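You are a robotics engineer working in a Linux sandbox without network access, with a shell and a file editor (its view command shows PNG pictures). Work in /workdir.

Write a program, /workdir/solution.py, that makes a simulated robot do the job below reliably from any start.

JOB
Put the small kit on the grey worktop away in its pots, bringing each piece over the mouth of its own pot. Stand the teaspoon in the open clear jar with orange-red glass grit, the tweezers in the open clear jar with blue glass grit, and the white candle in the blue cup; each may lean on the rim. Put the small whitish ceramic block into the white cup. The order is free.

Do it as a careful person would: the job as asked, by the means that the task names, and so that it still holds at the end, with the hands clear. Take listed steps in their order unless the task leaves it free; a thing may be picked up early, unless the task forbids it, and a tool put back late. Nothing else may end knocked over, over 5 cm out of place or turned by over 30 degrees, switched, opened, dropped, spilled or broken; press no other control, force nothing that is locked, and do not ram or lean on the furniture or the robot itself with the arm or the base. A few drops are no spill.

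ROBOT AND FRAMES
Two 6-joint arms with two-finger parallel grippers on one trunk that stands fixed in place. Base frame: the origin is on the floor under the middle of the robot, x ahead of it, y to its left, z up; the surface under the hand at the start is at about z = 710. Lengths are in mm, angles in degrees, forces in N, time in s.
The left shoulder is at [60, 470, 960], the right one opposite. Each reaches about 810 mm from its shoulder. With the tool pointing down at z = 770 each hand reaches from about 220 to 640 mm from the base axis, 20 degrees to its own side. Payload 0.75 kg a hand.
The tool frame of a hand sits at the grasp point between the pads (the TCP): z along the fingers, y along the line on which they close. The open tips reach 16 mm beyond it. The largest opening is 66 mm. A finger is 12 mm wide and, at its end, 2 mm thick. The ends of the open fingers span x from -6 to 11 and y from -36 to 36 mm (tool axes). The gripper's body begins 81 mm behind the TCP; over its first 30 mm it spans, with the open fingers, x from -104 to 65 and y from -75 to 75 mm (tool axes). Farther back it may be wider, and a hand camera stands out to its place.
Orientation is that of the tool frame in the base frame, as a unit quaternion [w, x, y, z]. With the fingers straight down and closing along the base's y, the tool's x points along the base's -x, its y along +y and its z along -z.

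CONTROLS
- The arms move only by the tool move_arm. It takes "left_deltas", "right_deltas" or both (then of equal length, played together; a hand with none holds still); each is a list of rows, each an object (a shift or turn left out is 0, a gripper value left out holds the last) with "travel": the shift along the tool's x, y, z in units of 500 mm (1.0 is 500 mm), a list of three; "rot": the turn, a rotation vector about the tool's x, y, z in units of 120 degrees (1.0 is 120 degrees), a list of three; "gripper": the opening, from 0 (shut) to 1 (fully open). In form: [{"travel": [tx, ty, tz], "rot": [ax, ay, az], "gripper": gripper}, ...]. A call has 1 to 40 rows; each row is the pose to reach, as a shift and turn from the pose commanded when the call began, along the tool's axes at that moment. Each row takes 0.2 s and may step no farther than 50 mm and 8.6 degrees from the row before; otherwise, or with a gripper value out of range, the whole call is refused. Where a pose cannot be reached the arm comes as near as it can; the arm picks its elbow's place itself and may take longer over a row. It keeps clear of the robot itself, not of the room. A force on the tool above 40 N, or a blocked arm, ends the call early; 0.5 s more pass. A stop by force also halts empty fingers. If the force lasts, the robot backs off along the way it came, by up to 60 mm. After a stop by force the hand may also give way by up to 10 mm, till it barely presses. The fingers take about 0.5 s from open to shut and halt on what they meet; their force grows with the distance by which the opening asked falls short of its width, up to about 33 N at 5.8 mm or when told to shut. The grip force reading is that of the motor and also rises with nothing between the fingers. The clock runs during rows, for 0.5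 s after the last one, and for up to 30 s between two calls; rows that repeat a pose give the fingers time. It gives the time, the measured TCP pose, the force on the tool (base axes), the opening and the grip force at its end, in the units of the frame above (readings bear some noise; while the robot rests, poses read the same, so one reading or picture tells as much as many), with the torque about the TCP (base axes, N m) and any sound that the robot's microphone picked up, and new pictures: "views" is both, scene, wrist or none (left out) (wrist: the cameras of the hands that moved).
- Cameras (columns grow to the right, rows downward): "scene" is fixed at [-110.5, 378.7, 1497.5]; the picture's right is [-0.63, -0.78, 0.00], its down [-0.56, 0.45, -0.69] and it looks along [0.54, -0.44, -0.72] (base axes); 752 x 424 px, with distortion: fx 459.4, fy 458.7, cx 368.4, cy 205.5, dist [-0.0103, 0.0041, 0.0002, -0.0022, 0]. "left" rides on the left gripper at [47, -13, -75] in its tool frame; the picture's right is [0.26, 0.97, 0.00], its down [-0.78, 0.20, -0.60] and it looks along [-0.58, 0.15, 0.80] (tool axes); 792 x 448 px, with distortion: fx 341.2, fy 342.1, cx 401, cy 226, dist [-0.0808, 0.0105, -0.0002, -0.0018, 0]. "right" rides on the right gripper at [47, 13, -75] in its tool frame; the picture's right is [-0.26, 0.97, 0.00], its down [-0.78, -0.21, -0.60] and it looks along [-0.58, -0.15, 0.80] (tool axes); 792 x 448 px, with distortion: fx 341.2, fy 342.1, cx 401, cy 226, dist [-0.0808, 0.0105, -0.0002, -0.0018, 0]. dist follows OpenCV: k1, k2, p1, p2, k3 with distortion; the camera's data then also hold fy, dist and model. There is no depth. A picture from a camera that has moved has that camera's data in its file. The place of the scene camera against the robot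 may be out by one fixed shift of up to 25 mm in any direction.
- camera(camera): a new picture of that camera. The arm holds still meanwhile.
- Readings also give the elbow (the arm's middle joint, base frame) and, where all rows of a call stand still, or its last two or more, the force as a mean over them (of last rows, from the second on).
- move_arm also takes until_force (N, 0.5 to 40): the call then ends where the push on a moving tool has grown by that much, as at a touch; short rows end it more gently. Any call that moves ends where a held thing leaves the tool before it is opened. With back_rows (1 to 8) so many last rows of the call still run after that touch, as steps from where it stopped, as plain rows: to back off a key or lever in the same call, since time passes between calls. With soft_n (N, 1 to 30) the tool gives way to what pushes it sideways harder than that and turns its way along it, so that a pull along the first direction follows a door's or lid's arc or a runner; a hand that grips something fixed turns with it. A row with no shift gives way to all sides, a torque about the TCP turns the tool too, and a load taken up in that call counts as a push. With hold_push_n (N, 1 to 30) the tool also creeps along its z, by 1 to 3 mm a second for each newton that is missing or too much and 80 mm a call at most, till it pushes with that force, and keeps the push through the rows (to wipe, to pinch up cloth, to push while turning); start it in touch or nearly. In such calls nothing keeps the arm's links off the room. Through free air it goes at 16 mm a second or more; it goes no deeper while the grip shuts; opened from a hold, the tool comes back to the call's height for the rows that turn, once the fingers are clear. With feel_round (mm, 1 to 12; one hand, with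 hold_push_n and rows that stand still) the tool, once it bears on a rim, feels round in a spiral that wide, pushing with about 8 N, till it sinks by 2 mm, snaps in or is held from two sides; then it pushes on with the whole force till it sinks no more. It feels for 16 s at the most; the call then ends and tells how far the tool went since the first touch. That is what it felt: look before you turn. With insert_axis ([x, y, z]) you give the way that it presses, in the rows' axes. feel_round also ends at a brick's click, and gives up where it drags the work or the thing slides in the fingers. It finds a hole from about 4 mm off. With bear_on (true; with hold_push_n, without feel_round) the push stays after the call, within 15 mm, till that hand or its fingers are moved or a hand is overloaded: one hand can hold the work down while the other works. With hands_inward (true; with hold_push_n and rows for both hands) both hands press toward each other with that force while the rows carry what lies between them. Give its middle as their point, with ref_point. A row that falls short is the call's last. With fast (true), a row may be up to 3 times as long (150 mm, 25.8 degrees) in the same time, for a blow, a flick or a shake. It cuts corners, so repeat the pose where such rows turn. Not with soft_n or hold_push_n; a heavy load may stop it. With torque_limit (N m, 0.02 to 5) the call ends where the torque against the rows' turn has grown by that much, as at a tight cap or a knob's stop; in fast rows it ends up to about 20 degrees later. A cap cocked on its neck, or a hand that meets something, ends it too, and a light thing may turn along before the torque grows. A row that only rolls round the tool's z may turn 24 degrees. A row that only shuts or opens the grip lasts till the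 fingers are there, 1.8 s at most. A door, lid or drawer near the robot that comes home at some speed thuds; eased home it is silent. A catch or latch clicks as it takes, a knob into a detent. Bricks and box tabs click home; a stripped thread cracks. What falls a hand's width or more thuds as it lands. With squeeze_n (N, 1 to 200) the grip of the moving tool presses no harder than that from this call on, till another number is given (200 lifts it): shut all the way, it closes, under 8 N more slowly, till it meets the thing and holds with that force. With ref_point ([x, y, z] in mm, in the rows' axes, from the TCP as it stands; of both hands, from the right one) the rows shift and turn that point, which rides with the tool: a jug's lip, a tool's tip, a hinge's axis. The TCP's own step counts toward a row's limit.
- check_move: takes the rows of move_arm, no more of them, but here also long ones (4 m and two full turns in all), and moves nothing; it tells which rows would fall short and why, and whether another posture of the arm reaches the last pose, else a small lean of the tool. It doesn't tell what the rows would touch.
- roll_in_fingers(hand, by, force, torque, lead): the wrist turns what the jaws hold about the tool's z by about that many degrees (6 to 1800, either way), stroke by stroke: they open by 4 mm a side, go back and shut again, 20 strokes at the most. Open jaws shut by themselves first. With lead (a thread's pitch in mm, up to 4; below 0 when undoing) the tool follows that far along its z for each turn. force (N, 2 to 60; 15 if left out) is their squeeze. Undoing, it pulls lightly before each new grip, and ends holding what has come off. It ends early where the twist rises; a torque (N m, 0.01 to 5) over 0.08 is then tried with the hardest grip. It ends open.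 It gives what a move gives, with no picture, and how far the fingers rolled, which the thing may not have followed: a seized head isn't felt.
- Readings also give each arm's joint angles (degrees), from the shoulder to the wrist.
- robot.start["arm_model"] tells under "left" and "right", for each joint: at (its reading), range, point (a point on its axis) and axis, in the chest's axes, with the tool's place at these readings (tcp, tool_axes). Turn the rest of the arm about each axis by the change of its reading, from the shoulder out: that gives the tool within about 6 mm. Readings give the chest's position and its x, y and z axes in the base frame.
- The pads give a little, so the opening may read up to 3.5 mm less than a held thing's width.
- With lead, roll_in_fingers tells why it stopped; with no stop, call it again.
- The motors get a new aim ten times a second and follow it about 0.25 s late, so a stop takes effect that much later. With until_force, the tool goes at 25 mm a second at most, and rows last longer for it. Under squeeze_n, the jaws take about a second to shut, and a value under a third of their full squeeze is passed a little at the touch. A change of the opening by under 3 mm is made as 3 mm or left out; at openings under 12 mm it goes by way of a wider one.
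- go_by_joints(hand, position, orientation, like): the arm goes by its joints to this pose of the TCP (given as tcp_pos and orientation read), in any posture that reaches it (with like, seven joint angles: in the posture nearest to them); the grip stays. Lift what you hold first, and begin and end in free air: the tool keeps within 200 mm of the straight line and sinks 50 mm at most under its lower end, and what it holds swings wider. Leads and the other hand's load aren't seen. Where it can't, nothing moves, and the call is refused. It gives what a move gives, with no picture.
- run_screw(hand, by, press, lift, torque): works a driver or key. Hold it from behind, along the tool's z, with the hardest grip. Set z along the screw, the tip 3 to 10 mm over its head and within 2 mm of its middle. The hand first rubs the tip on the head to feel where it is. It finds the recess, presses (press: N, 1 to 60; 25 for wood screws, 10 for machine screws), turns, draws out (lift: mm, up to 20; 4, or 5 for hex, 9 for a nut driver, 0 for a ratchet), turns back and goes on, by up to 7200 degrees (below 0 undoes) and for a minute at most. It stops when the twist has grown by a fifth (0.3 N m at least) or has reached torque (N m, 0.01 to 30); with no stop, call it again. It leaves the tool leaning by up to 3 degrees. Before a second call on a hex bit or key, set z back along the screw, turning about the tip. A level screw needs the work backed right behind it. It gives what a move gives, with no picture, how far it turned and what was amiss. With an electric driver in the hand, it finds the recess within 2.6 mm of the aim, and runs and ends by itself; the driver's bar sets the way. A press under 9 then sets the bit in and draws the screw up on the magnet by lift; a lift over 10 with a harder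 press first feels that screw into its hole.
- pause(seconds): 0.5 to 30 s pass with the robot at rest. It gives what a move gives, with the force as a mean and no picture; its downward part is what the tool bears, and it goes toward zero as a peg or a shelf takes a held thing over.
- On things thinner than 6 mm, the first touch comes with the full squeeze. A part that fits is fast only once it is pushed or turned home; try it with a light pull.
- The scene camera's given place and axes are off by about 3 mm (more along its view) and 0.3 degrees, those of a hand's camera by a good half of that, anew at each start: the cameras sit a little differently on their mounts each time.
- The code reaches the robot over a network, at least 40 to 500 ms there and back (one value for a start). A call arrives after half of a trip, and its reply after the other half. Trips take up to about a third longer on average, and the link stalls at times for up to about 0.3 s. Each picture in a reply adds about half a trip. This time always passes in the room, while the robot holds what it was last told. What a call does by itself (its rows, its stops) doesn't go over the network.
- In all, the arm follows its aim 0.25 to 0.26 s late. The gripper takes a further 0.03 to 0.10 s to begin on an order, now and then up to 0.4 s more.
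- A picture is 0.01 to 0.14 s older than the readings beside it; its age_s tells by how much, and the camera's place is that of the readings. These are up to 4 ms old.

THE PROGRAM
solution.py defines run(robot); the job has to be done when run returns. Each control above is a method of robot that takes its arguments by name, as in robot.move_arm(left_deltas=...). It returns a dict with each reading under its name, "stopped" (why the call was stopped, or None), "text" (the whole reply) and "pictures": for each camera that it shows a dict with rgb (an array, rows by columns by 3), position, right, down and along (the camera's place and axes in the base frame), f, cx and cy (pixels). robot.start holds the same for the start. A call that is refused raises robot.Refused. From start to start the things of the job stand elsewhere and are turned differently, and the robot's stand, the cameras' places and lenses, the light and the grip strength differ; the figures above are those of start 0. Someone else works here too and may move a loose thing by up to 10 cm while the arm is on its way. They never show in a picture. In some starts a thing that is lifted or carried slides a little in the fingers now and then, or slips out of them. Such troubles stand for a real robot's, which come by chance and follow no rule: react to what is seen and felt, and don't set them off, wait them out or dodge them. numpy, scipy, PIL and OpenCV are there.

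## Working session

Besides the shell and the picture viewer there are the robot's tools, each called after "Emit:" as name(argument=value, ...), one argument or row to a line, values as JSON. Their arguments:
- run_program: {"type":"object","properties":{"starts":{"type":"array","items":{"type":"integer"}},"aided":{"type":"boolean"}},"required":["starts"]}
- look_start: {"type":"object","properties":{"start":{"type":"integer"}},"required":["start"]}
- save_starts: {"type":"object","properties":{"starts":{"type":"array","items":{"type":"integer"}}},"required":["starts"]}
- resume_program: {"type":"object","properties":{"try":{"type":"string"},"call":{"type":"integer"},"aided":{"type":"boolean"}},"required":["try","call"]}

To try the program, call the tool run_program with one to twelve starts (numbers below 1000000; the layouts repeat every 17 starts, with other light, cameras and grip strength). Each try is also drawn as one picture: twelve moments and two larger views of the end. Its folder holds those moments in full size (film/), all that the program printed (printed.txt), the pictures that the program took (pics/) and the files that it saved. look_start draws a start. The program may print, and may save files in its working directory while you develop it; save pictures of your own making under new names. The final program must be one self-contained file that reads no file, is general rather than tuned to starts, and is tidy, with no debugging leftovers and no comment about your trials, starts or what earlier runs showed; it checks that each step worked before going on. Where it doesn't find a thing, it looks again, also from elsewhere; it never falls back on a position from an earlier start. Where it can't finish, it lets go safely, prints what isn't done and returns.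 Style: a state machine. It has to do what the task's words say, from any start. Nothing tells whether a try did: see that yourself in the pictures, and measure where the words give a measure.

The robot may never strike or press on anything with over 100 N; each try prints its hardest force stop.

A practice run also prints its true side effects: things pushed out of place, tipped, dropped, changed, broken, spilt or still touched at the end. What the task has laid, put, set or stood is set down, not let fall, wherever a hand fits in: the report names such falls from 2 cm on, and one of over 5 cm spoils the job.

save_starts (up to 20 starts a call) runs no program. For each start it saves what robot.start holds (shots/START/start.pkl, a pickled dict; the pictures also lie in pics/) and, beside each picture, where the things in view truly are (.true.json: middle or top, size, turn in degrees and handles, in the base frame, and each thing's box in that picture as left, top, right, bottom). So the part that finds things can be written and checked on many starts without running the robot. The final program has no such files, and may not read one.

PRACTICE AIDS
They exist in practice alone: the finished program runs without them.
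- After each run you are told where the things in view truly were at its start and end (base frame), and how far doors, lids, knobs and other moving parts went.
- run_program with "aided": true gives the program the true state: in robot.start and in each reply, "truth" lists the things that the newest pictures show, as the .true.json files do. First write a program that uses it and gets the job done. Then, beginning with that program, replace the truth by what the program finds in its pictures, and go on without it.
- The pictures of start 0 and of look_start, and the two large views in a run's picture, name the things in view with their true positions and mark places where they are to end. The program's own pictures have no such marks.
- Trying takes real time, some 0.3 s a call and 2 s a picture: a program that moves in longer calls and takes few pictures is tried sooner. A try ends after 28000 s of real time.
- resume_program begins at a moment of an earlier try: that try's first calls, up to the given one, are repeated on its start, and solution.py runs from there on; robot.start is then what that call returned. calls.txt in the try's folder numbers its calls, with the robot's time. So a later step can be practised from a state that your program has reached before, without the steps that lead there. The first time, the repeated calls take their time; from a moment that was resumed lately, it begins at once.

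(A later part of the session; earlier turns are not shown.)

```bash
cd /workdir && cat src/p45_sight.py
```

```text
# ------------------------------------------------------------------ finding things

class Sheet:
    """A view redrawn on a plane, in log colours. The plane's normal is the third axis."""

    STEP = 1.5

    def __init__(self, view, origin, axes, size):
        self.origin, self.axes, self.size = origin, axes, size
        self.eye = (view.pos - origin) @ axes
        local = (self.points() - view.pos) @ view.rot
        pixels = view.pixels(local).astype(np.float32)
        blur = np.clip(0.3 * self.STEP * view.focal[0] / abs(self.eye[2]), 0.5, 2.0)
        rgb = cv2.GaussianBlur(view.rgb.astype(np.float32), None, blur)
        self.colour = np.log(cv2.remap(rgb, pixels, None, cv2.INTER_LINEAR, borderMode=cv2.BORDER_REPLICATE) + 8)
        self.shown = cv2.remap(view.free, pixels, None, cv2.INTER_NEAREST) > 0
        self.shown &= (local[..., 2] > 20) & (norm(local) < 3 * abs(self.eye[2]))
        self.valid, self.cues = self.shown, {}

    def points(self):
        rows, columns = np.indices([int(side / self.STEP) for side in self.size]) * self.STEP
        return self.origin + rows[..., None] * self.axes[:, 0] + columns[..., None] * self.axes[:, 1]

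    def cells(self, points):
        """Where the camera sees points against the plane, as row and column."""
        offset = (points - self.origin) @ self.axes - self.eye
        depth = np.maximum(-offset[..., 2:] / self.eye[2], 0.05)
        return (self.eye[:2] + offset[..., :2] / depth) / self.STEP

    def sample(self, values, points):
        """A map's values where points of shape (n, m, 3) are seen; 0 where they are hidden."""
        image = (self.valid * values).astype(np.float32)
        cells = self.cells(points)[..., ::-1].astype(np.float32)
        return in_batches(lambda rows: cv2.remap(image, rows, None, cv2.INTER_LINEAR), 30000, cells)

    def hide(self, solids):
        self.valid = self.shown & ~self.silhouette(solids, 4)

    def silhouette(self, solids, margin=0.0):
        mask = np.zeros(self.shown.shape, np.uint8)
        for solid in solids:
            hull = cv2.convexHull(np.round(16 * self.cells(solid)[:, ::-1]).astype(np.int32))
            cv2.fillConvexPoly(mask, hull, 1, shift=4)
            if margin:
                cv2.polylines(mask, [hull], True, 1, int(2 * margin / self.STEP), shift=4)
        return mask > 0

    def relief(self, values, reach):
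        """The values less the median of the valid cells within reach; a chequer cancels the others."""
        low = values[self.valid].min(initial=9)
        chequer = 255 * (np.indices(self.valid.shape).sum(0) % 2)[..., None]
        levels = np.where(self.valid[..., None], np.clip((values - low) * 60, 1, 254).round(), chequer)
        median = cv2.medianBlur(levels.astype(np.uint8), 2 * int(reach / self.STEP) + 1)
        return values - low - cv2.blur(median.astype(np.float32), (6, 6)).reshape(values.shape) / 60


def ramp(values, low, high):
    return np.clip((values - low) / (high - low), 0, 1)


def find_furniture(bench, points, views):
    """The shelves' front from the feature points, and the worktop's edge from its step in brightness."""
    high = points[(points[:, 2] > TABLE_Z + 140) & (abs(points[:, 1]) < bench.HALF_WIDTH) & (points[:, 0] > 450)]
    if len(high) < 20:
        raise Trouble("the shelves were not found")
    bench.shelf_x = np.percentile(high[:, 0], 3)
    front = bench.shelf_x - 402
    steps = []
    for view in views:
        sheet = Sheet(view, np.array([front, -500, TABLE_Z]), np.eye(3), (52, 1000))
        light, both = sheet.colour.mean(2), sheet.shown[2:] & sheet.shown[:-2]
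        steps.append(np.ma.array(np.minimum(abs(light[2:] - light[:-2]), 0.4), mask=~both))
    bench.edge_x = front + Sheet.STEP * (1 + np.ma.concatenate(steps, 1).mean(1).argmax())


def worktop_sheet(bench, view):
    """A view on the worktop's plane, with a map from 0 to 1 for each cue."""
    front = bench.edge_x + 6
    sheet = Sheet(view, np.array([front, -bench.HALF_CLEAR, TABLE_Z]), np.eye(3),
                  (bench.shelf_x - 5 - front, 2 * bench.HALF_CLEAR))
    contrast = sheet.relief(sheet.colour, 75)
    light = contrast.mean(2)
    fine = sheet.relief(light[..., None], 21)[..., 0]
    shade = np.clip(light, -0.6, 0)
    red = contrast[..., 0] - contrast[..., 1] + 0.1 * shade
    yellow = contrast[..., 1] - contrast[..., 2] + 0.05 * shade
    label = ramp(light, 0.15, 0.3) / 2
    bright = np.maximum(ramp(light, 0.1, 0.3), ramp(yellow - abs(red) / 3, 0.025, 0.065))
    sheet.cues = {
        "orange": np.maximum(ramp(red, 0.25, 0.45), label),
        "blue": np.maximum(ramp(-yellow, 0.06, 0.14) * ramp(-red, 0.05, 0.12), label),
        "teal": ramp(-red, 0.05, 0.12) * ramp(yellow, -0.14, -0.07),
        "pale": bright * ramp(red, -0.17, -0.13) * ramp(-red, -0.25, -0.15),
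        "light": ramp(light, -1.3, 1.3),
        "black": ramp(-light, 0.6, 1.1),
        "metal": np.maximum(ramp(yellow + red / 2, 0.04, 0.1), ramp(abs(fine), 0.1, 0.3))}
    return sheet


def match(sheets, shape, pos, rot, pars, count=None):
    """How well the shape fits at each of these poses; `count` thins out its sample points.

    A point scores nothing if hidden, else from -1 to 1 less the par of inner or of outer points.
    """
    total = np.zeros(len(pos))
    points = sum(len(inner) for _, inner, _ in shape.samples)
    stride = 1 if count is None else points // count | 1
    for cue, inner, outer in shape.samples:
        weights, offsets = ((1, -1), (0, 0)) if cue == "light" else ((1, -0.5), pars)
        for local, weight, par in zip((inner, outer), weights, offsets):
            world = carried(local[::stride], pos, rot).astype(np.float32)
            for sheet in sheets:
                total += sheet.sample(weight * (2 * sheet.cues[cue] - 1) - abs(weight) * par, world).sum(1)
    return total * stride / points


def judge(sheets, shape, pos, rot):
    """By how much the shape stands out from its surroundings (0 to 1), and how many times it is seen."""
    solids, cues = shape.solids(pos, rot), sorted({cue for cue, _ in shape.parts if cue})
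    points = carried(np.concatenate([inner for _, inner, _ in shape.samples]), pos, rot)
    sums = np.zeros((len(cues), 4))
    for sheet in sheets:
        around = ~sheet.silhouette(solids, 3) & sheet.valid
        for k, cue in enumerate(cues):
            own = [solid for solid, part in zip(solids, shape.parts) if part[0] == cue]
            inside = sheet.cues[cue][sheet.silhouette(own) & sheet.valid]
            outside = sheet.cues[cue][sheet.silhouette(own, 11) & around]
            sums[k] += inside.sum(), len(inside), outside.sum(), len(outside)
    contrast = sums[:, 0] / (sums[:, 1] + 10) - sums[:, 2] / (sums[:, 3] + 10)
    weight = np.minimum(sums[:, 1], 100)
    return contrast @ weight / (weight.sum() + 1e-9), sum(sheet.sample(1, points[None]).mean() for sheet in sheets)


def climb(score, start, spans, rounds=4):
    """The best values near `start`, by grids that shrink round the best point."""
    steps = grid(*[np.linspace(-span, span, 7 if span else 1) for span in spans])
    steps = steps[np.argsort(norm(steps), kind="stable")]
    for k in range(rounds):
        values = start + steps * 0.4 ** k
        start = values[np.argmax(score(values))]
    return start


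def on_worktop(places):
    """Poses for rows of x, y and yaw."""
    return places * [1, 1, 0] + TABLE_Z * UP, euler("Z", places[..., 2])


@dataclass
class Sighting:
    """A place (x, y, yaw) with its match, its contrast and the number of times it is seen."""
    place: np.ndarray
    score: float
    contrast: float
    seen: float


def refine(sheets, shape, place, span, stay=0.0):
    """The best place within `span` mm and degrees; `stay` is the cost of straying that far."""
    def score(places):
        return match(sheets, shape, *on_worktop(places), (0.6, 0.6)) - stay * norm((places - place) / span) ** 2

    best = climb(score, place, (span, span, span if shape.turn else 0))
    return Sighting(best, score(best[None])[0], *judge(sheets, shape, *on_worktop(best)))


def search(sheets, shape):
    """The best few places of the shape anywhere in the sheets, each also turned end for end."""
    spots = sheets[0].points()[::2, ::2].reshape(-1, 3)
    cue, inner, _ = shape.samples[-1]
    middle = (spots + inner.mean(0) * UP).astype(np.float32)
    votes = sum(sheet.sample(2 * sheet.cues[cue] - 1, middle.reshape(-1, 1, 3))[:, 0] for sheet in sheets)
    spots = spots[np.argsort(-votes)[:min(1500, (votes > -0.3).sum() + 1)]]
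    yaws = np.arange(0, max(shape.turn, 1), 6.0)
    places = np.c_[np.repeat(spots[:, :2], len(yaws), 0), np.tile(yaws, len(spots))]
    scores = in_batches(lambda rows: match(sheets, shape, *on_worktop(rows), (0, 0), 45), 5000, places)
    found = []
    for _ in range(4):
        best = places[np.argmax(scores)]
        scores[(norm(places[:, :2] - best[:2]) < 25) & (abs(wrap(places[:, 2] - best[2])) < 100)] = -99
        rough = refine(sheets, shape, best, 8)
        if rough.contrast > 0.35:
            found += [refine(sheets, shape, rough.place + [0, 0, turn], 6) for turn in {0, shape.turn / 2}]
    return found


def least_seen(sheets, shape, place):
    """How many times the sheets show the part of the shape, by cue, that they show least."""
    parts = [np.concatenate([inner for cue, inner, _ in shape.samples if cue == name])
             for name in {sample[0] for sample in shape.samples}]
    return min(sum(sheet.sample(1, carried(part, *on_worktop(place))[None]).mean() for sheet in sheets)
               for part in parts)


def hide_others(bench, sheets, thing):
    solids = [solid for other in bench.things if other is not thing and other.pos is not None
              for solid in other.solids()]
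    for sheet in sheets:
        sheet.hide(solids)


def find(bench, sheets, thing, lenience=0.0):
    """Search the sheets for a thing in each of its forms; note its place and return True if it's there.

    The best match is taken from among the sightings that are about as clear as the clearest.
    """
    hide_others(bench, sheets, thing)
    needed = min(1.5, 0.6 * len(sheets))
    found = [(sighting, form) for form in thing.forms for sighting in search(sheets, form["shape"])
             if sighting.place[0] > bench.edge_x + 5]
    clarity = np.array([sighting.contrast * min(1, least_seen(sheets, form["shape"], sighting.place) / needed)
                        for sighting, form in found])
    clear = clarity > max(thing.CONTRAST - lenience, clarity.max(initial=0) - 0.15)
    if not clear.any():
        note("lost", thing.name, float(clarity.max(initial=0)))  #dev
        return False
    best, form = max(itertools.compress(found, clear), key=lambda pair: pair[0].score / pair[0].seen)
    note("find", thing.name, [f is form for f in thing.forms].index(True), best.place, np.array([best.score, 10 * best.contrast, best.seen]))  #dev
    vars(thing).update(form)
    thing.put(best.place)
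    return True


def recheck(bench, sheet, thing, stage):
    """The sighting of a thing near its known place, None if too little of it shows in the sheet.

    Raises Moved if it is faint there or fits better elsewhere. So that a misleading view can't hold
    up the job, a doubt of that size is excused at the same stage while the thing stays put.
    """
    hide_others(bench, [sheet], thing)
    place = np.r_[thing.pos[:2], thing.yaw]
    sighting = refine([sheet], thing.shape, place, 9, 0.12)
    if sighting.seen < thing.SEEN:
        return None
    shifts = grid(np.arange(-100, 101, 4), np.arange(-100, 101, 4), (0,)) @ euler("Z", thing.yaw).T
    rivals = np.r_[[sighting.place], sighting.place + shifts[norm(shifts) > 15]]
    scores = match([sheet], thing.shape, *on_worktop(rivals), (0.3, 0.6))
    doubt = max(thing.FAINT - sighting.contrast, scores[1:].max() - scores[0] - thing.RIVAL,
                (norm(sighting.place[:2] - place[:2]) - thing.ASTRAY) / 20)
    note("recheck", thing.name, stage, sighting.place - place, sighting.contrast, float(sighting.seen), float(scores[1:].max() - scores[0]), "DOUBT" * int(doubt > 0))  #dev
    if doubt > thing.excused.get(stage, 0):
        thing.excused[stage] = doubt + 0.05
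        raise Moved(f"the {thing.name} is not where it was")
    return sighting


def upright_sheets(views, middle, normal):
    """Two views from one place on the upright plane through `middle`; valid is what both show."""
    across = np.cross(UP, normal)
    frame = middle - 170 * across - 210 * UP, np.array([across, UP, normal]).T, (340, 420)
    old, new = (Sheet(view, *frame) for view in views)
    new.valid = new.shown = new.shown & old.shown
    return old, new


def looks_unmoved(before, after, pot):
    """Whether the fine detail of the pot's lower part is where it was in an earlier view from that place."""
    old, new = upright_sheets((before, after), pot.pos, unit((after.pos - pot.pos) * [1, 1, 0]))
    base = ring(pot.pos, pot.width / 2)
    inside = new.valid & new.silhouette([np.r_[base, base + 50 * UP]])
    a, b = ((cv2.GaussianBlur(sheet.colour, None, 1) - cv2.GaussianBlur(sheet.colour, None, 3))[inside]
            for sheet in (old, new))
    note("unmoved", inside.sum(), float((a * b).sum() / ((a * a).sum() + 1e-9)))  #dev
    return inside.sum() < 400 or (a * b).sum() > 0.4 * (a * a).sum()


def change_sheet(before, after, middle, normal, piece):
    """An upright sheet whose cues mark changes as narrow as the piece; hue counts more, as shadows leave it."""
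    old, sheet = upright_sheets((before, after), middle, normal)
    narrow = sheet.relief(sheet.colour - old.colour, min(1.5 * piece.height + 2, 45))
    light = narrow.mean(2)
    change = np.hypot(light, 3 * norm(narrow - light[..., None]))
    low = 0.03 + np.median(change[sheet.valid])
    sheet.cues = dict.fromkeys(("black", "metal", "pale"), ramp(change, low, 0.06 + 2 * low))
    return sheet


def fit_upright(sheet, shape, pos, rot, pivot, spans):
    """Fit a shape that is about upright, by a swing about the pivot, a slide down and a side shift.

    Returns these three, the shape's contrast and how much of it is seen.
    """
    across, _, normal = sheet.axes.T

    def poses(values):
        turn = turn_matrix(values[..., :1] * normal)
        offset = (turn @ (pos - pivot - values[..., 1:2] * UP)[..., None])[..., 0]
        return pivot + offset + values[..., 2:] * across, turn @ rot

    def score(values):
        return match([sheet], shape, *poses(values), (0, 0)) - np.tanh(abs(values) / (8, 15, 8)) @ (0.03, 0.02, 0.02)

    values = grid(*[np.arange(-span, span + 1, step) for span, step in zip(spans, (2, 6, 4))])
    best = climb(score, values[np.argmax(score(values))], (2, 4, 3))
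    note("upright", best, *map(float, judge([sheet], shape, *poses(best))))  #dev
    return *best, *judge([sheet], shape, *poses(best))
```

```bash
cd /workdir && cat src/p50_plan.py
```

```text
# ------------------------------------------------------------------ planning

GOOD_MERIT = 8.0
JOINT_WEIGHTS = np.array([2, 2, 2, 1, 1, 0.5])


@dataclass
class Hold:
    """How a piece sits in a hand, in tool axes: its frame, its foot and the way from top to foot."""
    piece: Piece
    pos: np.ndarray
    rot: np.ndarray
    foot: np.ndarray
    axis: np.ndarray

    @property
    def radius(self):
        return self.piece.width / 2

    def points(self):
        return self.foot - np.linspace(0, self.piece.span, 9)[:, None] * self.axis

    @property
    def pivot(self):
        return self.foot - self.axis * (self.foot @ self.axis)

    def swung(self, turn):
        """The hold after the piece has turned about the grip."""
        shift = self.pivot - turn @ self.pivot
        return Hold(self.piece, turn @ self.pos + shift, turn @ self.rot, turn @ self.foot + shift, turn @ self.axis)

    def upright(self, foot, yaw):
        """The tool's pose that stands the piece on this point."""
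        tilt = np.degrees(np.arctan2(self.axis[0], self.axis[2]))
        rot = euler("Z", yaw) @ TOOL_DOWN @ euler("Y", -tilt)
        return foot - rot @ self.foot, rot


@dataclass
class Plan:
    """A straight move down, as postures from its top to its end, and how good it is.

    For a pick that is only `shifting` the piece, `nearby` may hold a place and yaw to move it to.
    """
    merit: float = -np.inf
    arm: Arm = None
    postures: np.ndarray = None
    grip: np.ndarray = None
    shifting: bool = False
    nearby: tuple = None


def grasp_poses(piece, grips, middle=None, yaw=None):
    """The tool's poses for grips, and the foot and axis of the piece in the base frame."""
    middle, yaw = (piece.pos, piece.yaw) if middle is None else (middle, yaw)
    end, reach, tilt, lean, flip, opening, beside, _ = np.moveaxis(grips, -1, 0)
    yaw = yaw + end * (90 if piece.standing else 180)
    rot = euler("Z", yaw + 180 + 90 * np.sign(beside)) @ TOOL_DOWN @ euler("XYZ", lean, tilt, 180 * flip)
    if piece.standing:
        return middle + reach[..., None] * UP, rot, middle, -UP
    axis = heading(yaw)
    foot = middle + axis * piece.length / 2 + UP * piece.height / 2
    tips = carried(FINGERTIPS + np.multiply.outer(opening / 2, FINGERTIPS * [0, 1, 0]), np.zeros(3), rot)
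    pos = foot - reach[..., None] * axis + beside[..., None] * heading(yaw + 90) - tips.mean(-2)
    pos[..., 2] = TABLE_Z - tips[..., 2].min(-1)
    return pos, rot, foot, axis


def hold_for(piece, grip):
    pos, rot, foot, axis = grasp_poses(piece, grip, UP * TABLE_Z, 0.0)
    return Hold(piece, (UP * TABLE_Z - pos) @ rot, rot.T, (foot - pos) @ rot, axis @ rot)


def rate(bench, arm, pos, rot, height, opening, ignore, start):
    """Merits and postures for straight moves down to these poses from `height` above them.

    The merit is the clearance in mm, less some points for a long way from the posture `start`,
    and for coming near a joint's stop, a stretched elbow or a straight wrist.
    """
    line = pos[:, None] + np.array([height, height / 2, 0])[:, None] * UP
    q = np.stack([arm.solve(line, rot[:, None], branch) for branch in (1, -1)], 1)
    with np.errstate(invalid="ignore"):
        bend = np.minimum(abs(q[..., 4]), abs(q[..., 4] - arm.zero[4]))
        ease = np.min([arm.leeway(q) - 4, 2 * (bend - 8), q[..., 2] - arm.crank - 22], 0).min(-1)
        ease = np.minimum(ease, 30 - abs(np.diff(q, axis=2)).max((2, 3)))
        effort = 0.3 * np.maximum(16 - ease, 0) + norm((q[:, :, 0] - start) * JOINT_WEIGHTS) / 100
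        effort = np.where(ease > 0, effort, np.inf)
    q, effort = q[np.arange(len(q)), effort.argmin(1)], effort.min(1)
    gap, able = np.zeros(len(q)), np.isfinite(effort)
    if able.any():
        clearance = partial(bench.clearance, arm, ignore=ignore, others=[arm.partner.home])
        gap[able] = in_batches(clearance, 50, q[able], np.broadcast_to(opening, len(q))[able, None]).min(-1)
    return np.where(gap > 3, np.minimum(gap, 20) + 0.1 * np.minimum(gap, 50) - effort, -np.inf), q


def rate_grips(bench, arm, piece, grips, middle=None, yaw=None):
    pos, rot, _, _ = grasp_poses(piece, grips, middle, yaw)
    merit, q = rate(bench, arm, pos, rot, HOVER, grips[:, OPENING], [piece], arm.q if arm.hold else arm.home)
    return merit - grips[:, PENALTY], q


def plan_place(bench, arm, hold, start, yaws=np.arange(0.0, 360.0, 10.0)):
    """From over the pot's mouth down to its floor."""
    piece, pot = hold.piece, hold.piece.pot
    depth = pot.floor + piece.drop
    pos, rot = hold.upright(pot.pos + depth * UP, yaws)
    merit, q = rate(bench, arm, pos, rot, pot.height + OVER_RIM - depth, piece.gape,
                    [piece, pot] if piece.standing else [piece], start)
    return Plan(merit.max(), arm, q[np.argmax(merit)])


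def plan_pick(bench, piece):
    """The best pick, judged together with the placing that its hold allows."""
    best = Plan()
    for arm in bench.arms:
        merits, postures = rate_grips(bench, arm, piece, piece.grips)
        for k in np.argsort(-merits):
            if merits[k] <= best.merit:
                break
            grip = piece.grips[k]
            placing = plan_place(bench, arm, hold_for(piece, grip), postures[k, 0])
            merit = min(merits[k], placing.merit - grip[PENALTY])
            if merit > best.merit:
                best = Plan(merit, arm, postures[k], grip)
    return best


def plan_shift(bench, piece):
    """The best pick or rake that only serves to move the piece elsewhere."""
    best = Plan()
    for arm in bench.arms:
        merits, postures = rate_grips(bench, arm, piece, piece.shifts)
        for k in np.argsort(-merits):
            if merits[k] <= best.merit:
                break
            grip = piece.shifts[k]
            nearby = plan_nudge(bench, arm, piece, grip, np.sign(postures[k, 0, 4]))
            if nearby or not grip[BESIDE]:
                best = Plan(merits[k], arm, postures[k], grip, True, nearby)
    return best


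def plan_grip(bench, piece):
    """A pick that leads straight to the pot if there is a good one, else the better of the two kinds."""
    direct = plan_pick(bench, piece)
    if direct.merit >= GOOD_MERIT:
        return direct
    shift = plan_shift(bench, piece)
    return shift if shift.merit - 3 - 4 * piece.shifted > direct.merit else direct


def room_at(bench, piece, middle, yaw):
    """How far the piece, laid at these places, would be from the other things and from the worktop's edge."""
    body = middle[..., None, :] + heading(yaw)[..., None, :] * np.linspace(-0.5, 0.5, 9)[:, None] * piece.length
    return np.minimum(bench.distance(body, [piece]), body[..., 0] - bench.edge_x).min(-1)


def rate_spots(bench, piece, middle, yaw):
    """How well the piece, laid at these places, could be taken to its pot by its best grip."""
    merits = np.full(len(yaw), -np.inf)
    for arm, flip in itertools.product(bench.arms, (0, 1)):
        grip = np.r_[piece.grips[0, :FLIP], flip, piece.grips[0, OPENING:PENALTY], 0]
        placing = plan_place(bench, arm, hold_for(piece, grip), arm.home).merit
        if placing > GOOD_MERIT:
            picking, _ = rate_grips(bench, arm, piece, np.tile(grip, (len(yaw), 1)), middle, yaw)
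            merits = np.maximum(merits, np.minimum(picking, placing))
    return np.clip(merits, -20, 22)


def plan_nudge(bench, arm, piece, grip, branch):
    """A place and yaw nearby, with a straight and level way there; None if there is none.

    A held piece has to get where it can be gripped well. A rake only has to make room round it.
    """
    ways = grid(np.arange(0, 360, 30), (45, 70, 100), (0, -25, 25))
    if grip[BESIDE]:
        ways = grid(piece.yaw - 90 * np.sign(grip[BESIDE]) + np.array([0, -20, 20]), (40, 60, 80), (0,))
    toward, far, turn = ways.T
    part = np.linspace(0, 1, 11)[:, None]
    middle, yaw = piece.pos + (part * far)[..., None] * heading(toward), piece.yaw + part * turn
    grips = np.tile(grip, yaw.shape + (1,))
    q = arm.solve(*grasp_poses(piece, grips, middle, yaw)[:2], branch)
    gap = np.array([bench.clearance(arm, row, grip[OPENING], ignore=[piece], others=[arm.partner.home]) for row in q])
    room = room_at(bench, piece, middle, yaw)
    free = np.all([arm.leeway(q) > 4, abs(q[..., 4]) > 8, abs(q[..., 4] - arm.zero[4]) > 8,
                   gap >= np.minimum(gap[0], 15), room >= np.minimum(room[0], 30)], (0, 1))
    free &= np.isfinite(rate_grips(bench, arm, piece, grips[-1], middle[-1], yaw[-1])[0])
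    if not free.any():
        return None
    merits = rate_spots(bench, piece, middle[-1], yaw[-1])
    if grip[BESIDE]:
        gain = room[-1] - room[0] + merits - 5
    else:
        gain = merits - far / 60 - abs(turn) / 15 - GOOD_MERIT - 4
    k = np.argmax(free * gain)
    return (middle[-1, k], yaw[-1, k]) if free[k] and gain[k] > 0 else None


def plan_lay(bench, arm, piece, grip):
    """Where to lay a held piece so that it can be gripped well: the posture over it, its place and its yaw."""
    spots = grid(np.arange(bench.edge_x + 50, bench.shelf_x - 60, 35), np.arange(-455, 456, 35),
                 np.arange(0, 360, 30))
    middle, yaw = np.c_[spots[:, :2], np.full(len(spots), TABLE_Z)], spots[:, 2]
    room = room_at(bench, piece, middle, yaw)
    cost = norm(middle - arm.pos) / 40 + np.maximum(70 - room, 0) / 5
    keep = [k for k in np.argsort(cost) if room[k] > 30][:400]
    middle, yaw = middle[keep], yaw[keep]
    merits, postures = rate_grips(bench, arm, piece, np.tile(grip, (len(keep), 1)), middle, yaw)
    total = np.minimum(merits + grip[PENALTY], 18) + rate_spots(bench, piece, middle, yaw) - cost[keep]
    if not np.isfinite(total).any():
        raise Trouble(f"no spot to lay the {piece.name}")
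    k = np.argmax(total)
    return postures[k, 0], middle[k], yaw[k]


def plan_watch(bench, placing, piece, shunned):
    """Postures, best first, from which the other hand sees the pot and the piece over it from the side.

    `shunned` are places of the camera that have not served.
    """
    holder, arm, pot = placing.arm, placing.arm.partner, piece.pot
    foot = pot.pos + (pot.height + OVER_RIM) * UP
    top = foot + piece.span * UP
    middle = (pot.pos + top) / 2
    sights = np.r_[np.linspace(pot.pos, top, 6), np.linspace(foot, (foot + top) / 2, 5),
                   ring(pot.pos, pot.width / 2, 4), ring(foot + 25 * UP, 55, 4)]
    turn, distance, slope, spin, nod = grid(np.arange(0, 360, 15), (250, 310, 380), (24, 38),
                                            np.arange(0, 360, 45), (8, 16, 23)).T
    gaze = euler("ZYZ", turn, 90 + slope, spin) @ euler("X", -nod)
    eye = middle - distance[:, None] * euler("ZY", turn, 90 + slope)[..., 2]
    rot = gaze @ arm.camera.tool_rot.T
    pos = eye - rot @ arm.camera.tool_pos
    pixels = arm.camera.pixels((sights - eye[:, None]) @ gaze).astype(np.float32)
    shown = cv2.remap(arm.camera.free, pixels, None, cv2.INTER_NEAREST)
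    aside = abs(unit(middle - eye) @ holder.pose_at(placing.postures[0])[1][:, 1])
    fit = np.all([shown.mean(1) > 0.6, aside > 0.45] + [norm(eye - place) > 110 for place in shunned], 0)
    postures = np.stack([arm.solve(pos, rot, branch) for branch in (1, -1)])
    good = fit & (arm.leeway(postures) > 4) & (abs(postures[..., 4] - arm.zero[4]) > 10)
    if not good.any():
        return []

    def merit(q, k):
        gap = bench.clearance(arm, q, FULL_OPENING, others=[holder.q, *placing.postures])
        rays = sights + np.linspace(0.08, 0.8, 8)[:, None, None, None] * (eye[k, None] - sights)
        room = np.min([bench.distance(rays, [pot]), ball_gaps(rays, 0, all_balls(holder, holder.q)),
                       ball_gaps(rays, -15, all_balls(holder, placing.postures[0]))], 0)
        sight = 200 * (shown[k] * (room.min(0) > 5)).mean(1) + 60 * np.minimum(aside[k], 0.75) - distance[k] / 12
        ease = np.minimum(gap, 50) + np.minimum(arm.leeway(q), 15) - abs(q[:, 3]) / 10
        return np.where(gap > 20, sight + ease, -np.inf)

    merits = in_batches(merit, 150, postures[good], np.nonzero(good)[1])
    return postures[good][np.argsort(-merits)[:np.isfinite(merits).sum()]]


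def connect(start, goal, ways, free):
    """A path from start to goal by some of the ways, grown from both ends; None if there is none."""
    trees = [[start]], [[goal]]
    for way in ways:
        links = []
        for tree in trees:
            nearest = sorted(tree[1:], key=lambda path: norm((path[-1] - way) * JOINT_WEIGHTS))[:3]
            links.append(next((path + [way] for path in tree[:1] + nearest if free(path[-1], way)), None))
            if links[-1]:
                tree.append(links[-1])
        if all(links):
            path, short = links[0] + links[1][-2::-1], [0]
            while short[-1] < len(path) - 1:
                short.append(next((k for k in range(len(path) - 1, short[-1] + 1, -1)
                                   if free(path[short[-1]], path[k])), short[-1] + 1))
            return [path[k] for k in short[1:]]
    return None


def route(bench, arm, goal):
    """Postures that lead to the goal through free air; if possible, with a load that may swing or drop.

    Where the start or the goal has less room than is wanted, the way has to widen from there on.
    """
    def spare(q):
        away = norm((q[:, None] - ends) * JOINT_WEIGHTS)[..., None]
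        needed = np.minimum(wanted, (end_gaps - 3 + widening * away).min(1))
        return (bench.travel_gaps(arm, q) - needed).min(1)

    def free(a, b):
        return spare(np.linspace(a, b, int(abs(b - a).max() / 4) + 2)).min() >= 0

    ends = np.array([arm.q, goal])
    end_gaps = bench.travel_gaps(arm, ends)
    if arm.leeway(goal) < 0 or end_gaps[1, 0] < 0:
        raise Trouble(f"no room for the {arm.name} arm")
    chance = np.random.default_rng(0)
    spread = np.array([15, 20, 20, 30, 30, 30]) * chance.random((2000, 1)) * 2.5
    ways = arm.q + chance.random((2000, 1)) * (goal - arm.q) + chance.normal(size=(2000, 6)) * spread
    ways = ways[arm.leeway(ways) > 5]
    ways = ways[np.argsort(norm((ways[:, None] - ends) * JOINT_WEIGHTS).sum(1))]
    for wanted, widening, count in (((22, 10, 50), 0.3, 150), ((22, -999, -999), 0.3, 150),
                                    ((10, -999, -999), 0.1, 600)):
        if free(arm.q, goal):
            return [goal]
        roomy = ways[in_batches(spare, 150, ways) > 5]
        path = connect(arm.q, goal, np.r_[roomy[:count // 2], chance.permutation(roomy)[:count // 2]], free)
        if path:
            note("route", len(path), wanted)  #dev
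            return path
    raise Trouble(f"no free way for the {arm.name} arm")


def travel(bench, arm, goal):
    for way in route(bench, arm, goal):
        legs = int((abs(way - arm.q) / [35, 35, 35, 70, 60, 100]).max()) + 1
        for q in np.linspace(arm.q, way, legs + 1)[1:]:
            arm.swing(q)


def park(bench, arm):
    if abs(arm.q - arm.home).max() > 4:
        travel(bench, arm, arm.home)


def rise(bench, arm):
    """Lift the hand straight up till it is in free air, as far as the arm reaches."""
    line = arm.pos + np.arange(0.0, 170.0, 10.0)[:, None] * UP
    way = arm.solve(line, arm.rot, np.sign(arm.q[4]))
    smooth = np.r_[True, abs(np.diff(way, axis=0)).max(1) < 12]
    way = way[np.cumprod((arm.leeway(way) > 0) & smooth) > 0]
    if len(way) > 1:
        gaps = bench.travel_gaps(arm, way)
        height = np.minimum(gaps[:, 1] + 8, line[:len(way), 2] - TABLE_Z - HOVER + 18)
        arm.follow(way[1:np.argmax(np.minimum(gaps[:, 0], 18) + np.minimum(height, 18) / 10) + 1])


def grip_table(ends, reaches, tilts, leans, openings, weights, penalty=0, beside=0):
    """All grips of these values. Each list begins with its best; straying from it costs by the weights."""
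    rows = grid(ends, reaches, tilts, leans, (0, 1), openings, {beside, -beside})
    return np.c_[rows, abs(rows - rows[0])[:, [REACH, TILT, LEAN, OPENING]] @ weights + penalty]


def make_things():
    """The pieces in the order in which they are put away, and all things from the plainest to the faintest."""
    orange = Pot("jar with orange-red grit", grit_shape("orange"), 67, 67, 114, mouth=29, floor=9)
    blue = Pot("jar with blue grit", grit_shape("blue"), 67, 67, 114, mouth=29, floor=9)
    blue_cup = Pot("blue cup", cup_shape("teal"), 76, 76, 56, mouth=33, floor=4)
    white_cup = Pot("white cup", cup_shape("pale"), 76, 76, 56, mouth=33, floor=4)
    tilts, leans = (0, -8, 8, -16, 16, -24, 24, -32, 32), (0, -10, 10, -20, 20)
    steep, raking = (15, 10, 20, 25, 30), (5, 15, 25, 32, 39)
    tweezers = Piece(
        "tweezers", TWEEZERS, 159, 18, 5, pot=blue, girth=(0.2, 18), gape=34,
        grips=np.r_[grip_table((0,), (124,), steep, (0,), (28,), (0, 0.2, 0, 0)),
                    grip_table((0,), (150,), steep, (0,), (33,), (0, 0.2, 0, 0), 4),
                    grip_table((1,), (128,), steep, (0,), (28,), (0, 0.2, 0, 0), 5)],
        shifts=np.r_[grip_table((0,), (90, 105, 122, 72, 55, 42, 32), tilts, (0,), (30, 22), (0.05, 0.08, 0, 0.15)),
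                     grip_table((0,), (150,), tilts, (0,), (33, 28), (0, 0.08, 0, 0.15), 3),
                     grip_table((0,), (75, 60, 90, 108), raking, (0,), (60, 35, 12), (0.05, 0.08, 0, 0.08), 6, 19)])
    teaspoon = Piece(
        "teaspoon", SPOON, 140, 29, 14, pot=orange, girth=(0.2, 30), gape=30,
        grips=grip_table((0,), (125, 129), (25, 15, 20, 30, 35), (0,), (28,), (1.2, 0.2, 0, 0)),
        shifts=np.r_[grip_table((0,), (70, 55, 90, 110, 127), tilts, leans, (28, 20), (0.05, 0.08, 0.3, 0.15)),
                     grip_table((0,), (21,), tilts, leans[:3], (46, 39), (0, 0.08, 0.3, 0.15), 8),
                     grip_table((0,), (72, 88, 56, 40), raking, (0,), (60, 35, 12), (0.1, 0.08, 0, 0.08), 7, 24)])
    candle = Piece(
        "candle", CANDLE, 134, 18, 18, pot=blue_cup, girth=(13, 20), gape=42,
        grips=grip_table((0,), (85, 75, 100), (25, 5, 10, 15, 20, 35), (0, -12, 12), (38,), (0.03, 0.1, 0.15, 0)),
        shifts=grip_table((0,), (65, 45, 85, 30, 105, 15), tilts, leans + (-30, 30), (38, 30),
                          (0.06, 0.08, 0.15, 0.15)))
    on_end = dict(shape=block_shape(90, 26, 50), length=37, width=37, height=50, drop=2,
                  grips=grip_table((0, 1), (48,), tilts, (0,), (46,), (0, 0.2, 0, 0)),
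                  shifts=grip_table((0, 1), (48, 56), tilts + (-45, 45), leans[:3], (46, 36), (0.4, 0.1, 0.5, 0.2)))
    on_side = dict(shape=block_shape(180, 50, 26), length=56, width=32, height=26, drop=16,
                   grips=grip_table((0,), (28,), tilts, (0,), (46,), (0, 0.2, 0, 0)),
                   shifts=grip_table((0,), (26,), tilts + (-45, 45), leans, (46, 39), (0, 0.1, 0.2, 0.15)))
    block = Piece("block", pot=white_cup, girth=(21, 28), gape=37, standing=True, **on_end)
    block.forms = [on_end, on_side]
    return ([block, tweezers, teaspoon, candle],
            [orange, blue, blue_cup, white_cup, candle, block, tweezers, teaspoon])
```

```bash
cd /workdir && cat src/p60_job.py; cat src/dev_log.py
```

```text
# ------------------------------------------------------------------ the job

WORKTOP_SPOTS = [(300, 340, 1100, -15, -17, 0), (340, 340, 1100, -15, -2, 0), (370, 340, 1100, -15, 12, 0),
                 (370, 120, 1080, -15, 6, 0), (330, 120, 1080, -15, -7, 0), (290, 130, 1060, -15, -16, 0)]
SHELF_SPOTS = [(330, 250, 980, 0, 10, 0), (320, 20, 990, -10, 15, 0), (330, 400, 960, -30, 10, 0),
               (350, 250, 940, 30, 20, 0), (350, 100, 940, -50, 25, 0), (350, 200, 940, -20, 30, -90),
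               (350, 200, 940, -20, 30, 90), (380, 230, 940, -35, 75, 150), (380, 100, 940, -25, 70, 170),
               (380, 310, 950, 0, 65, 170)]
ELSEWHERE = np.array([(0, 0, 0, 0, 0, 0), (-20, -80, -50, 15, 0, 0), (0, 90, -40, -15, 4, 0)])

State = Enum("State", "SURVEY SEARCH CHOOSE APPROACH RAKE GRASP NUDGE LIFT LAY WATCH CARRY LOWER RELEASE CHECK "
                      "RECOVER FINISH DONE")


class Job:
    """The state machine. Each state is the method of its name, which returns the next state."""

    TRIES, TROUBLES = 9, 25

    def __init__(self, robot):
        self.robot = robot
        self.arms = [Arm(robot, "left"), Arm(robot, "right")]
        for arm, partner in zip(self.arms, self.arms[::-1]):
            arm.partner, arm.home = partner, arm.posture(*WORKTOP_SPOTS[0])
            arm.camera = View(arm, robot.start["pictures"][arm.name])
        self.pieces, things = make_things()
        self.pots = [piece.pot for piece in self.pieces]
        self.bench = Bench(self.arms, things)
        self.piece = self.picking = self.placing = self.empty_pot = self.failed = None
        self.searches = self.troubles = self.slide = 0
        self.confirmed, self.poor_views, self.doubts = set(), [], []

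    def run(self):
        state = State.SURVEY
        while state is not State.DONE:
            note("STATE", state.name, self.piece.name if self.piece else "")  #dev
            try:
                state = getattr(self, state.name.lower())()
            except Trouble as trouble:
                note("TROUBLE", trouble)  #dev
                print(f"{state.name.lower()}: {trouble}")
                self.failed, self.troubles = state, self.troubles + 1
                state = State.RECOVER if self.troubles < self.TROUBLES else State.FINISH

    # looking round

    def tour(self, spots, opening, offset):
        """Pictures from these spots, by one hand after the other; spots without room are left out."""
        views = []
        for arm in self.arms:
            park(self.bench, arm.partner)
            park(self.bench, arm)
            arm.grip(opening)
            for spot in spots + offset:
                try:
                    travel(self.bench, arm, arm.posture(*spot))
                except Stopped:
                    raise
                except Trouble:
                    continue
                views.append(arm.look())
            park(self.bench, arm)
        return views

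    def locate(self, views):
        """Find all things afresh. A piece that is found on the worktop is not in its pot.

        For what has to be on the worktop, a fainter sighting will do with each search; for a piece
        that was seen in its pot, it takes a very clear one. A filled pot stays an obstacle if it is missed.
        """
        sheets = [worktop_sheet(self.bench, view) for view in views]
        self.searches += 1
        for thing in self.bench.things:
            potted = thing in self.pieces and thing.pot.content is thing
            lenience = -0.12 * (thing in self.confirmed) if potted else 0.04 * (1 + self.searches)
            found = find(self.bench, sheets, thing, lenience)
            if found and potted:
                thing.pot.content = None
                self.confirmed.discard(thing)
            elif not found and not (thing in self.pots and thing.content):
                thing.pos = None

    def survey(self):
        for arm in self.arms[::-1]:
            arm.swing(arm.home)
        views = [arm.camera for arm in self.arms]
        for offset in ELSEWHERE:
            views += self.tour(SHELF_SPOTS, FULL_OPENING, offset / 3)
            worktop = self.tour(WORKTOP_SPOTS, 0, offset)
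            views += worktop
            try:
                find_furniture(self.bench, calibrate(self.arms, views), worktop)
            except Trouble as trouble:
                print(f"survey: {trouble}")
                continue
            EXTRA["cal"] = [np.r_[arm.zero, arm.mount, arm.shift] for arm in self.arms], self.bench.shelf_x, self.bench.edge_x  #dev
            self.locate(worktop)
            return State.CHOOSE
        return State.FINISH

    def search(self):
        self.locate(self.tour(WORKTOP_SPOTS, 0, ELSEWHERE[self.searches % len(ELSEWHERE)]))
        return State.CHOOSE

    def choose(self):
        """Take the first piece that would not be much easier to take once the others are put away.

        Look round again while a thing is missing or no piece can be taken, and once more at the end.
        """
        waiting = [piece for piece in self.pieces if piece.pot.content is None and piece.tries < self.TRIES]
        if any(thing.pos is None for thing in self.pots + waiting) and self.searches < len(ELSEWHERE):
            return State.SEARCH
        self.piece, self.picking = None, Plan()
        for piece in waiting:
            if piece.pos is None or piece.pot.pos is None:
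                continue
            plan = plan_grip(self.bench, piece)
            later = self.bench.with_only([other.pot if other is piece else replace(other.pot, content=other)
                                          for other in self.pieces])
            hindered = plan.merit < GOOD_MERIT and plan_grip(later, piece).merit >= plan.merit + 3
            if not hindered or plan.merit > self.picking.merit:
                self.piece, self.picking = piece, plan
            if not hindered:
                break
        if self.piece is None:
            return State.SEARCH if self.searches < (len(ELSEWHERE) if waiting else 1) else State.FINISH
        note("plan", self.piece.name, self.picking.arm.name, self.picking.grip, self.picking.merit, self.picking.shifting)  #dev
        self.searches = 0
        return State.APPROACH

    # picking up

    def approach(self):
        """Come down round the piece, and see at each stage that it and its neighbours are in place."""
        bench, piece, arm = self.bench, self.piece, self.picking.arm
        park(bench, arm.partner)
        arm.grip(self.picking.grip[OPENING])
        travel(bench, arm, self.picking.postures[0])
        for height, tolerance in ((HOVER, 13), (32, 10), (5, 7)):
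            pos, rot, _, _ = grasp_poses(piece, self.picking.grip)
            arm.glide(pos + height * UP, rot)
            if norm(pos + height * UP - arm.pos) > 12:
                piece.disfavour(self.picking.grip, END, FLIP)
                piece.disfavour(self.picking.grip, REACH, TILT)
                raise Trouble(f"the {arm.name} hand fell short of the {piece.name}")
            sheet = worktop_sheet(bench, arm.look())
            note("at", height, arm.pos - pos - height * UP, true_state(self.robot, piece))  #dev
            for pot in self.pots:
                if height == HOVER and pot.pos is not None:
                    recheck(bench, sheet, pot, piece.name)
            sighting = recheck(bench, sheet, piece, height)
            if sighting and sighting.contrast > 0.55:
                piece.put(sighting.place, lengthwise=height == HOVER or piece.standing)
            if norm(grasp_poses(piece, self.picking.grip)[0] - pos) > tolerance:
                raise Moved(f"the {piece.name} is not where it was")
        return State.RAKE if self.picking.grip[BESIDE] else State.GRASP

    def rake(self):
        """Draw the piece away from its neighbours with the open fingers, then see where it has got to."""
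        piece, arm, grip = self.piece, self.picking.arm, self.picking.grip
        middle, yaw = self.picking.nearby
        arm.touch_down(*grasp_poses(piece, grip)[:2])
        note("rake from", arm.pos, true_state(self.robot, piece))  #dev
        arm.glide(arm.pos + middle - piece.pos, step=4.0)
        note("rake to", arm.pos, np.array(self.robot.last[arm.name + "_ft_force"]), true_state(self.robot, piece))  #dev
        piece.put(np.r_[middle[:2], yaw])
        piece.disfavour(grip, REACH, TILT)
        piece.tries += 1
        rise(self.bench, arm)
        return State.SEARCH

    def grasp(self):
        """Shut the fingers on the piece. A grip that fails is less favoured from then on."""
        piece, arm, grip = self.piece, self.picking.arm, self.picking.grip
        pos, rot, _, _ = grasp_poses(piece, grip)
        if piece.standing:
            arm.settle(pos, rot)
        else:
            arm.touch_down(pos, rot)
            if grip[LEAN]:
                arm.grip(grip[OPENING] - 9)
                arm.touch_down(pos, rot, 2.5)
        try:
            arm.grip(0)
        except Stopped:
            arm.grip(0)
        note("shut", arm.opening, arm.pos - pos, np.array(self.robot.last[arm.name + "_ft_force"]))  #dev
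        if not piece.girth[0] < arm.opening < piece.girth[1]:
            piece.disfavour(grip, REACH)
            raise Trouble(f"the fingers shut to {arm.opening:.0f} mm on the {piece.name}")
        arm.hold, piece.pos = hold_for(piece, grip), None
        return State.NUDGE if self.picking.nearby else State.LIFT

    def nudge(self):
        """Move the piece a short way, just over the worktop, to where it can be gripped well."""
        arm = self.picking.arm
        arm.glide(arm.pos + 10 * UP)
        self.lay_at(*self.picking.nearby)
        return State.CHOOSE

    def lift(self):
        arm = self.picking.arm
        self.poor_views, self.doubts = [], []
        arm.glide(arm.pos + HOVER * UP)
        rise(self.bench, arm)
        return State.LAY if self.picking.shifting else State.WATCH

    def lay(self):
        """Carry the piece to a free spot, where it can be gripped well."""
        arm = self.picking.arm
        park(self.bench, arm.partner)
        over, middle, yaw = plan_lay(self.bench, arm, self.piece, self.picking.grip)
        travel(self.bench, arm, over)
        self.lay_at(middle, yaw)
        return State.CHOOSE if self.picking.shifting else State.SEARCH

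    def lay_at(self, middle, yaw):
        piece, arm, grip = self.piece, self.picking.arm, self.picking.grip
        pos, rot, _, _ = grasp_poses(piece, grip, middle, yaw)
        arm.glide(pos + 12 * UP, rot)
        arm.touch_down(pos, rot, -7.0, 0.0)
        self.let_go(arm, grip[OPENING])
        piece.put(np.r_[middle[:2], yaw])
        piece.shifted += 1
        rise(self.bench, arm)

    def let_go(self, arm, opening):
        arm.hold = None
        arm.grip(opening)
        self.robot.pause(seconds=1.0)

    # putting away

    def pot_in_place(self, view):
        """Whether the pot is seen where it stood. Once two views doubt that, its place is sought in them."""
        pot, sheet = self.piece.pot, worktop_sheet(self.bench, view)
        try:
            recheck(self.bench, sheet, pot, ("watch", len(self.doubts)))
        except Moved:
            self.doubts.append(sheet)
            self.poor_views.append(view.pos)
            if len(self.doubts) == 2:
                if not find(self.bench, self.doubts, pot):
                    raise
                self.doubts, self.poor_views = [], []
                self.piece.tries += 1
            return False
        self.doubts = []
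        return True

    def watch(self):
        """Post the other hand where it sees the pot, and take a picture of the pot while it is empty."""
        bench, arm = self.bench, self.picking.arm
        self.placing = plan_place(bench, arm, arm.hold, arm.q)
        note("placing", self.placing.merit, self.placing.postures[0])  #dev
        if self.placing.merit == -np.inf or self.piece.tries >= self.TRIES:
            raise Trouble(f"the {self.piece.name} can't be brought to its pot")
        arm.partner.grip(FULL_OPENING)
        for q in plan_watch(bench, self.placing, self.piece, self.poor_views)[:12]:
            try:
                travel(bench, arm.partner, q)
            except Stopped:
                raise
            except Trouble:
                continue
            self.empty_pot = arm.partner.look()
            return State.CARRY if self.pot_in_place(self.empty_pot) else State.WATCH
        raise Trouble(f"no view of the {self.piece.pot.name}")

    def watch_again(self):
        self.piece.tries += 1
        rise(self.bench, self.picking.arm)
        park(self.bench, self.picking.arm)
        return State.WATCH

    def measure_swing(self, view):
        """How far the piece has turned in the fingers, from the other hand's view; None if it isn't made out."""
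        arm, hold = self.picking.arm, self.picking.arm.hold
        normal = unit(arm.rot[:, 1] * [1, 1, 0])
        sheet = change_sheet(self.empty_pot, view, arm.pos + arm.rot @ hold.points().mean(0), normal, self.piece)
        swing, slide, _, contrast, seen = fit_upright(sheet, self.piece.shape, arm.pos + arm.rot @ hold.pos,
                                                      arm.rot @ hold.rot, arm.pos + arm.rot @ hold.pivot, (70, 48, 4))
        note("hold", arm.opening, arm.pos + arm.rot @ hold.foot - self.piece.pot.pos, true_state(self.robot, self.piece))  #dev
        if contrast < 0.3 or seen < 0.5:
            return None
        self.slide = slide
        return swing * normal @ arm.rot

    def carry(self):
        """Bring the piece upright over the pot's mouth, and correct for how it sits in the fingers."""
        bench, piece, arm = self.bench, self.piece, self.picking.arm
        travel(bench, arm, self.placing.postures[0])
        self.slide = 0.0
        for _ in range(4):
            arm.settle(*arm.pose_at(self.placing.postures[0]))
            view = arm.partner.look()
            if not looks_unmoved(self.empty_pot, view, piece.pot):
                return self.watch_again()
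            swing = np.zeros(3) if piece.standing else self.measure_swing(view)
            if swing is None and not self.poor_views:
                self.poor_views.append(view.pos)
                return self.watch_again()
            if swing is None or norm(swing) < min(6.5, np.degrees(12 / norm(arm.hold.foot))):
                return State.LOWER
            arm.hold = arm.hold.swung(turn_matrix(swing))
            self.placing = plan_place(bench, arm, arm.hold, arm.q, bearing(arm.rot[:, 1]) + np.array([-90.0]))
            if self.placing.merit == -np.inf:
                return self.watch_again()
        raise Trouble(f"the {piece.name} doesn't come to rest over its pot")

    def lower(self):
        """Down to the mouth and, if the pot is still there, on till the piece stands on its floor."""
        piece, pot, arm = self.piece, self.piece.pot, self.picking.arm
        pos, rot = arm.pose_at(self.placing.postures[-1])
        reserve = 12 + np.clip(self.slide, 0, 12)
        for height in (pot.height - pot.floor - piece.drop + reserve, reserve):
            arm.glide(pos + height * UP, rot, 5.0)
            if not looks_unmoved(self.empty_pot, arm.partner.look(), pot):
                return self.watch_again()
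        way = arm.solve(pos - np.arange(0.0, 22.0)[:, None] * UP, rot, np.sign(arm.q[4]))
        room = self.bench.clearance(arm, way, piece.gape, ignore=[pot] if piece.standing else []) > 4
        arm.touch_down(pos, rot, 4 - reserve, np.cumprod(room & (arm.leeway(way) > 0)).sum())
        note("down", arm.pos - pos, true_state(self.robot, self.piece))  #dev
        return State.RELEASE

    def release(self):
        arm = self.picking.arm
        self.let_go(arm, self.piece.gape)
        self.piece.pot.content = self.piece
        arm.glide(*arm.pose_at(self.placing.postures[0]), 6.0)
        return State.CHECK

    def check(self):
        """See that the piece has stayed in its pot; if it isn't seen there, look round."""
        piece, pot, arm = self.piece, self.piece.pot, self.picking.arm
        rise(self.bench, arm)
        park(self.bench, arm)
        view = arm.partner.look()
        park(self.bench, arm.partner)
        foot = pot.pos + pot.floor * UP
        sheet = change_sheet(self.empty_pot, view, foot + piece.span / 2 * UP,
                             unit((view.pos - foot) * [1, 1, 0]), piece)
        if piece.standing:
            top = ring(foot + (piece.drop + piece.span) * UP, piece.width / 2)
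            contrast = sheet.sample(sheet.cues["pale"], top[None]).mean()
        else:
            hold = hold_for(piece, self.picking.grip)
            pos, rot = hold.upright(foot, bearing(arm.pose_at(self.placing.postures[0])[1][:, 1]) - 90)
            contrast = fit_upright(sheet, piece.shape, pos + rot @ hold.pos, rot @ hold.rot, foot, (36, 6, 20))[3]
        note("check", float(contrast), true_state(self.robot, piece))  #dev
        if contrast < 0.3:
            return State.SEARCH
        self.confirmed.add(piece)
        return State.CHOOSE

    # trouble, and the end

    def recover(self):
        """Set down what is still held, get the hands clear and look round again."""
        if self.bench.edge_x is None:
            return State.SURVEY if self.troubles < 3 else State.FINISH
        if self.piece:
            piece, arm = self.piece, self.picking.arm
            piece.tries += 1
            if arm.empty and self.failed in (State.NUDGE, State.LIFT):
                piece.disfavour(self.picking.grip, REACH, TILT, LEAN)
            if not arm.empty and self.failed not in (State.LAY, State.RECOVER):
                rise(self.bench, arm)
                self.picking.shifting = False
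                return State.LAY
            over_pot = (self.failed in (State.CARRY, State.LOWER)
                        and norm((arm.pos - piece.pot.pos)[:2]) < piece.pot.width / 2)
            self.set_down(arm)
            if over_pot:
                piece.pot.content = piece
                return State.CHECK
        for arm in self.arms:
            rise(self.bench, arm)
        return State.SEARCH

    def set_down(self, arm):
        """Let go of whatever is in the fingers, as low as it goes at this spot."""
        if not arm.empty:
            line = arm.pos - np.arange(0.0, 400.0, 6.0)[:, None] * UP
            way = arm.solve(line, arm.rot, np.sign(arm.q[4]))
            room = (arm.leeway(way) > 0) & (self.bench.clearance(arm, way, arm.opening, arm.hold) > 3)
            arm.follow(way[np.cumprod(room) > 0])
        self.let_go(arm, self.picking.grip[OPENING])

    def finish(self):
        for arm in self.arms:
            try:
                if arm.hold:
                    self.set_down(arm)
                rise(self.bench, arm)
                park(self.bench, arm)
            except Trouble as trouble:
                print(f"finish: {trouble}")
        for piece in self.pieces:
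            if piece.pot.content is None:
                print(f"Not done: the {piece.name} is not in the {piece.pot.name}.")
            elif piece not in self.confirmed:
                print(f"Not confirmed: the {piece.name} was not seen in the {piece.pot.name}.")
        return State.DONE


def run(robot):
    Job(robot).run()


# ------------------------------------------------------------------ development logger
import pickle as _pickle, traceback as _tb, time as _time
DEVLOG = []
NOTES = []
def note(*a):
    NOTES.append(f"[{len(DEVLOG)-1}] " + " ".join(np.array2string(x, precision=1, suppress_small=True) if isinstance(x, np.ndarray) else (f"{x:.2f}" if isinstance(x, float) else str(x)) for x in a))
def _pack(r):
    r = dict(r)
    r.pop("text", None) if not r.get("stopped") else None
    r["pictures"] = {c: dict(p, rgb=cv2.imencode(".png", p["rgb"])[1]) for c, p in r.get("pictures", {}).items()}
    return r
def true_state(robot, piece):
    key = {"candle": "spare candle", "block": "tall kiln post"}.get(piece.name, piece.name)
    for t in robot.last.get("truth") or []:
        if t["name"] == key:
            return f"TRUE {t.get('centre')} yaw {t.get('yaw')} tilt {t.get('tilt')} z {t.get('foot_top_z')}"
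    return ""
class _Spy:
    def __init__(self, robot):
        self._r = robot; self.start = robot.start; self.Refused = robot.Refused; self.last = robot.start
        DEVLOG.append(("start", {}, _pack(robot.start)))
    def __getattr__(self, name):
        def call(**k):
            try:
                r = getattr(self._r, name)(**k)
            except self._r.Refused as e:
                note("REFUSED", name, str(e)[:200]); raise
            DEVLOG.append((name, k, _pack(r))); self.last = r
            if r.get("stopped"): note("STOPPED", name, r["stopped"])
            return r
        return call
_run = run
EXTRA = {}
def run(robot):
    try:
        _run(_Spy(robot))
    except Exception:
        note(_tb.format_exc()); print("EXC", _tb.format_exc()[-200:])
    finally:
        _pickle.dump(DEVLOG, open("log.pkl", "wb"))
        _pickle.dump(EXTRA, open("extra.pkl", "wb"))
        open("notes.txt", "w").write("\n".join(NOTES) + "\n")
```

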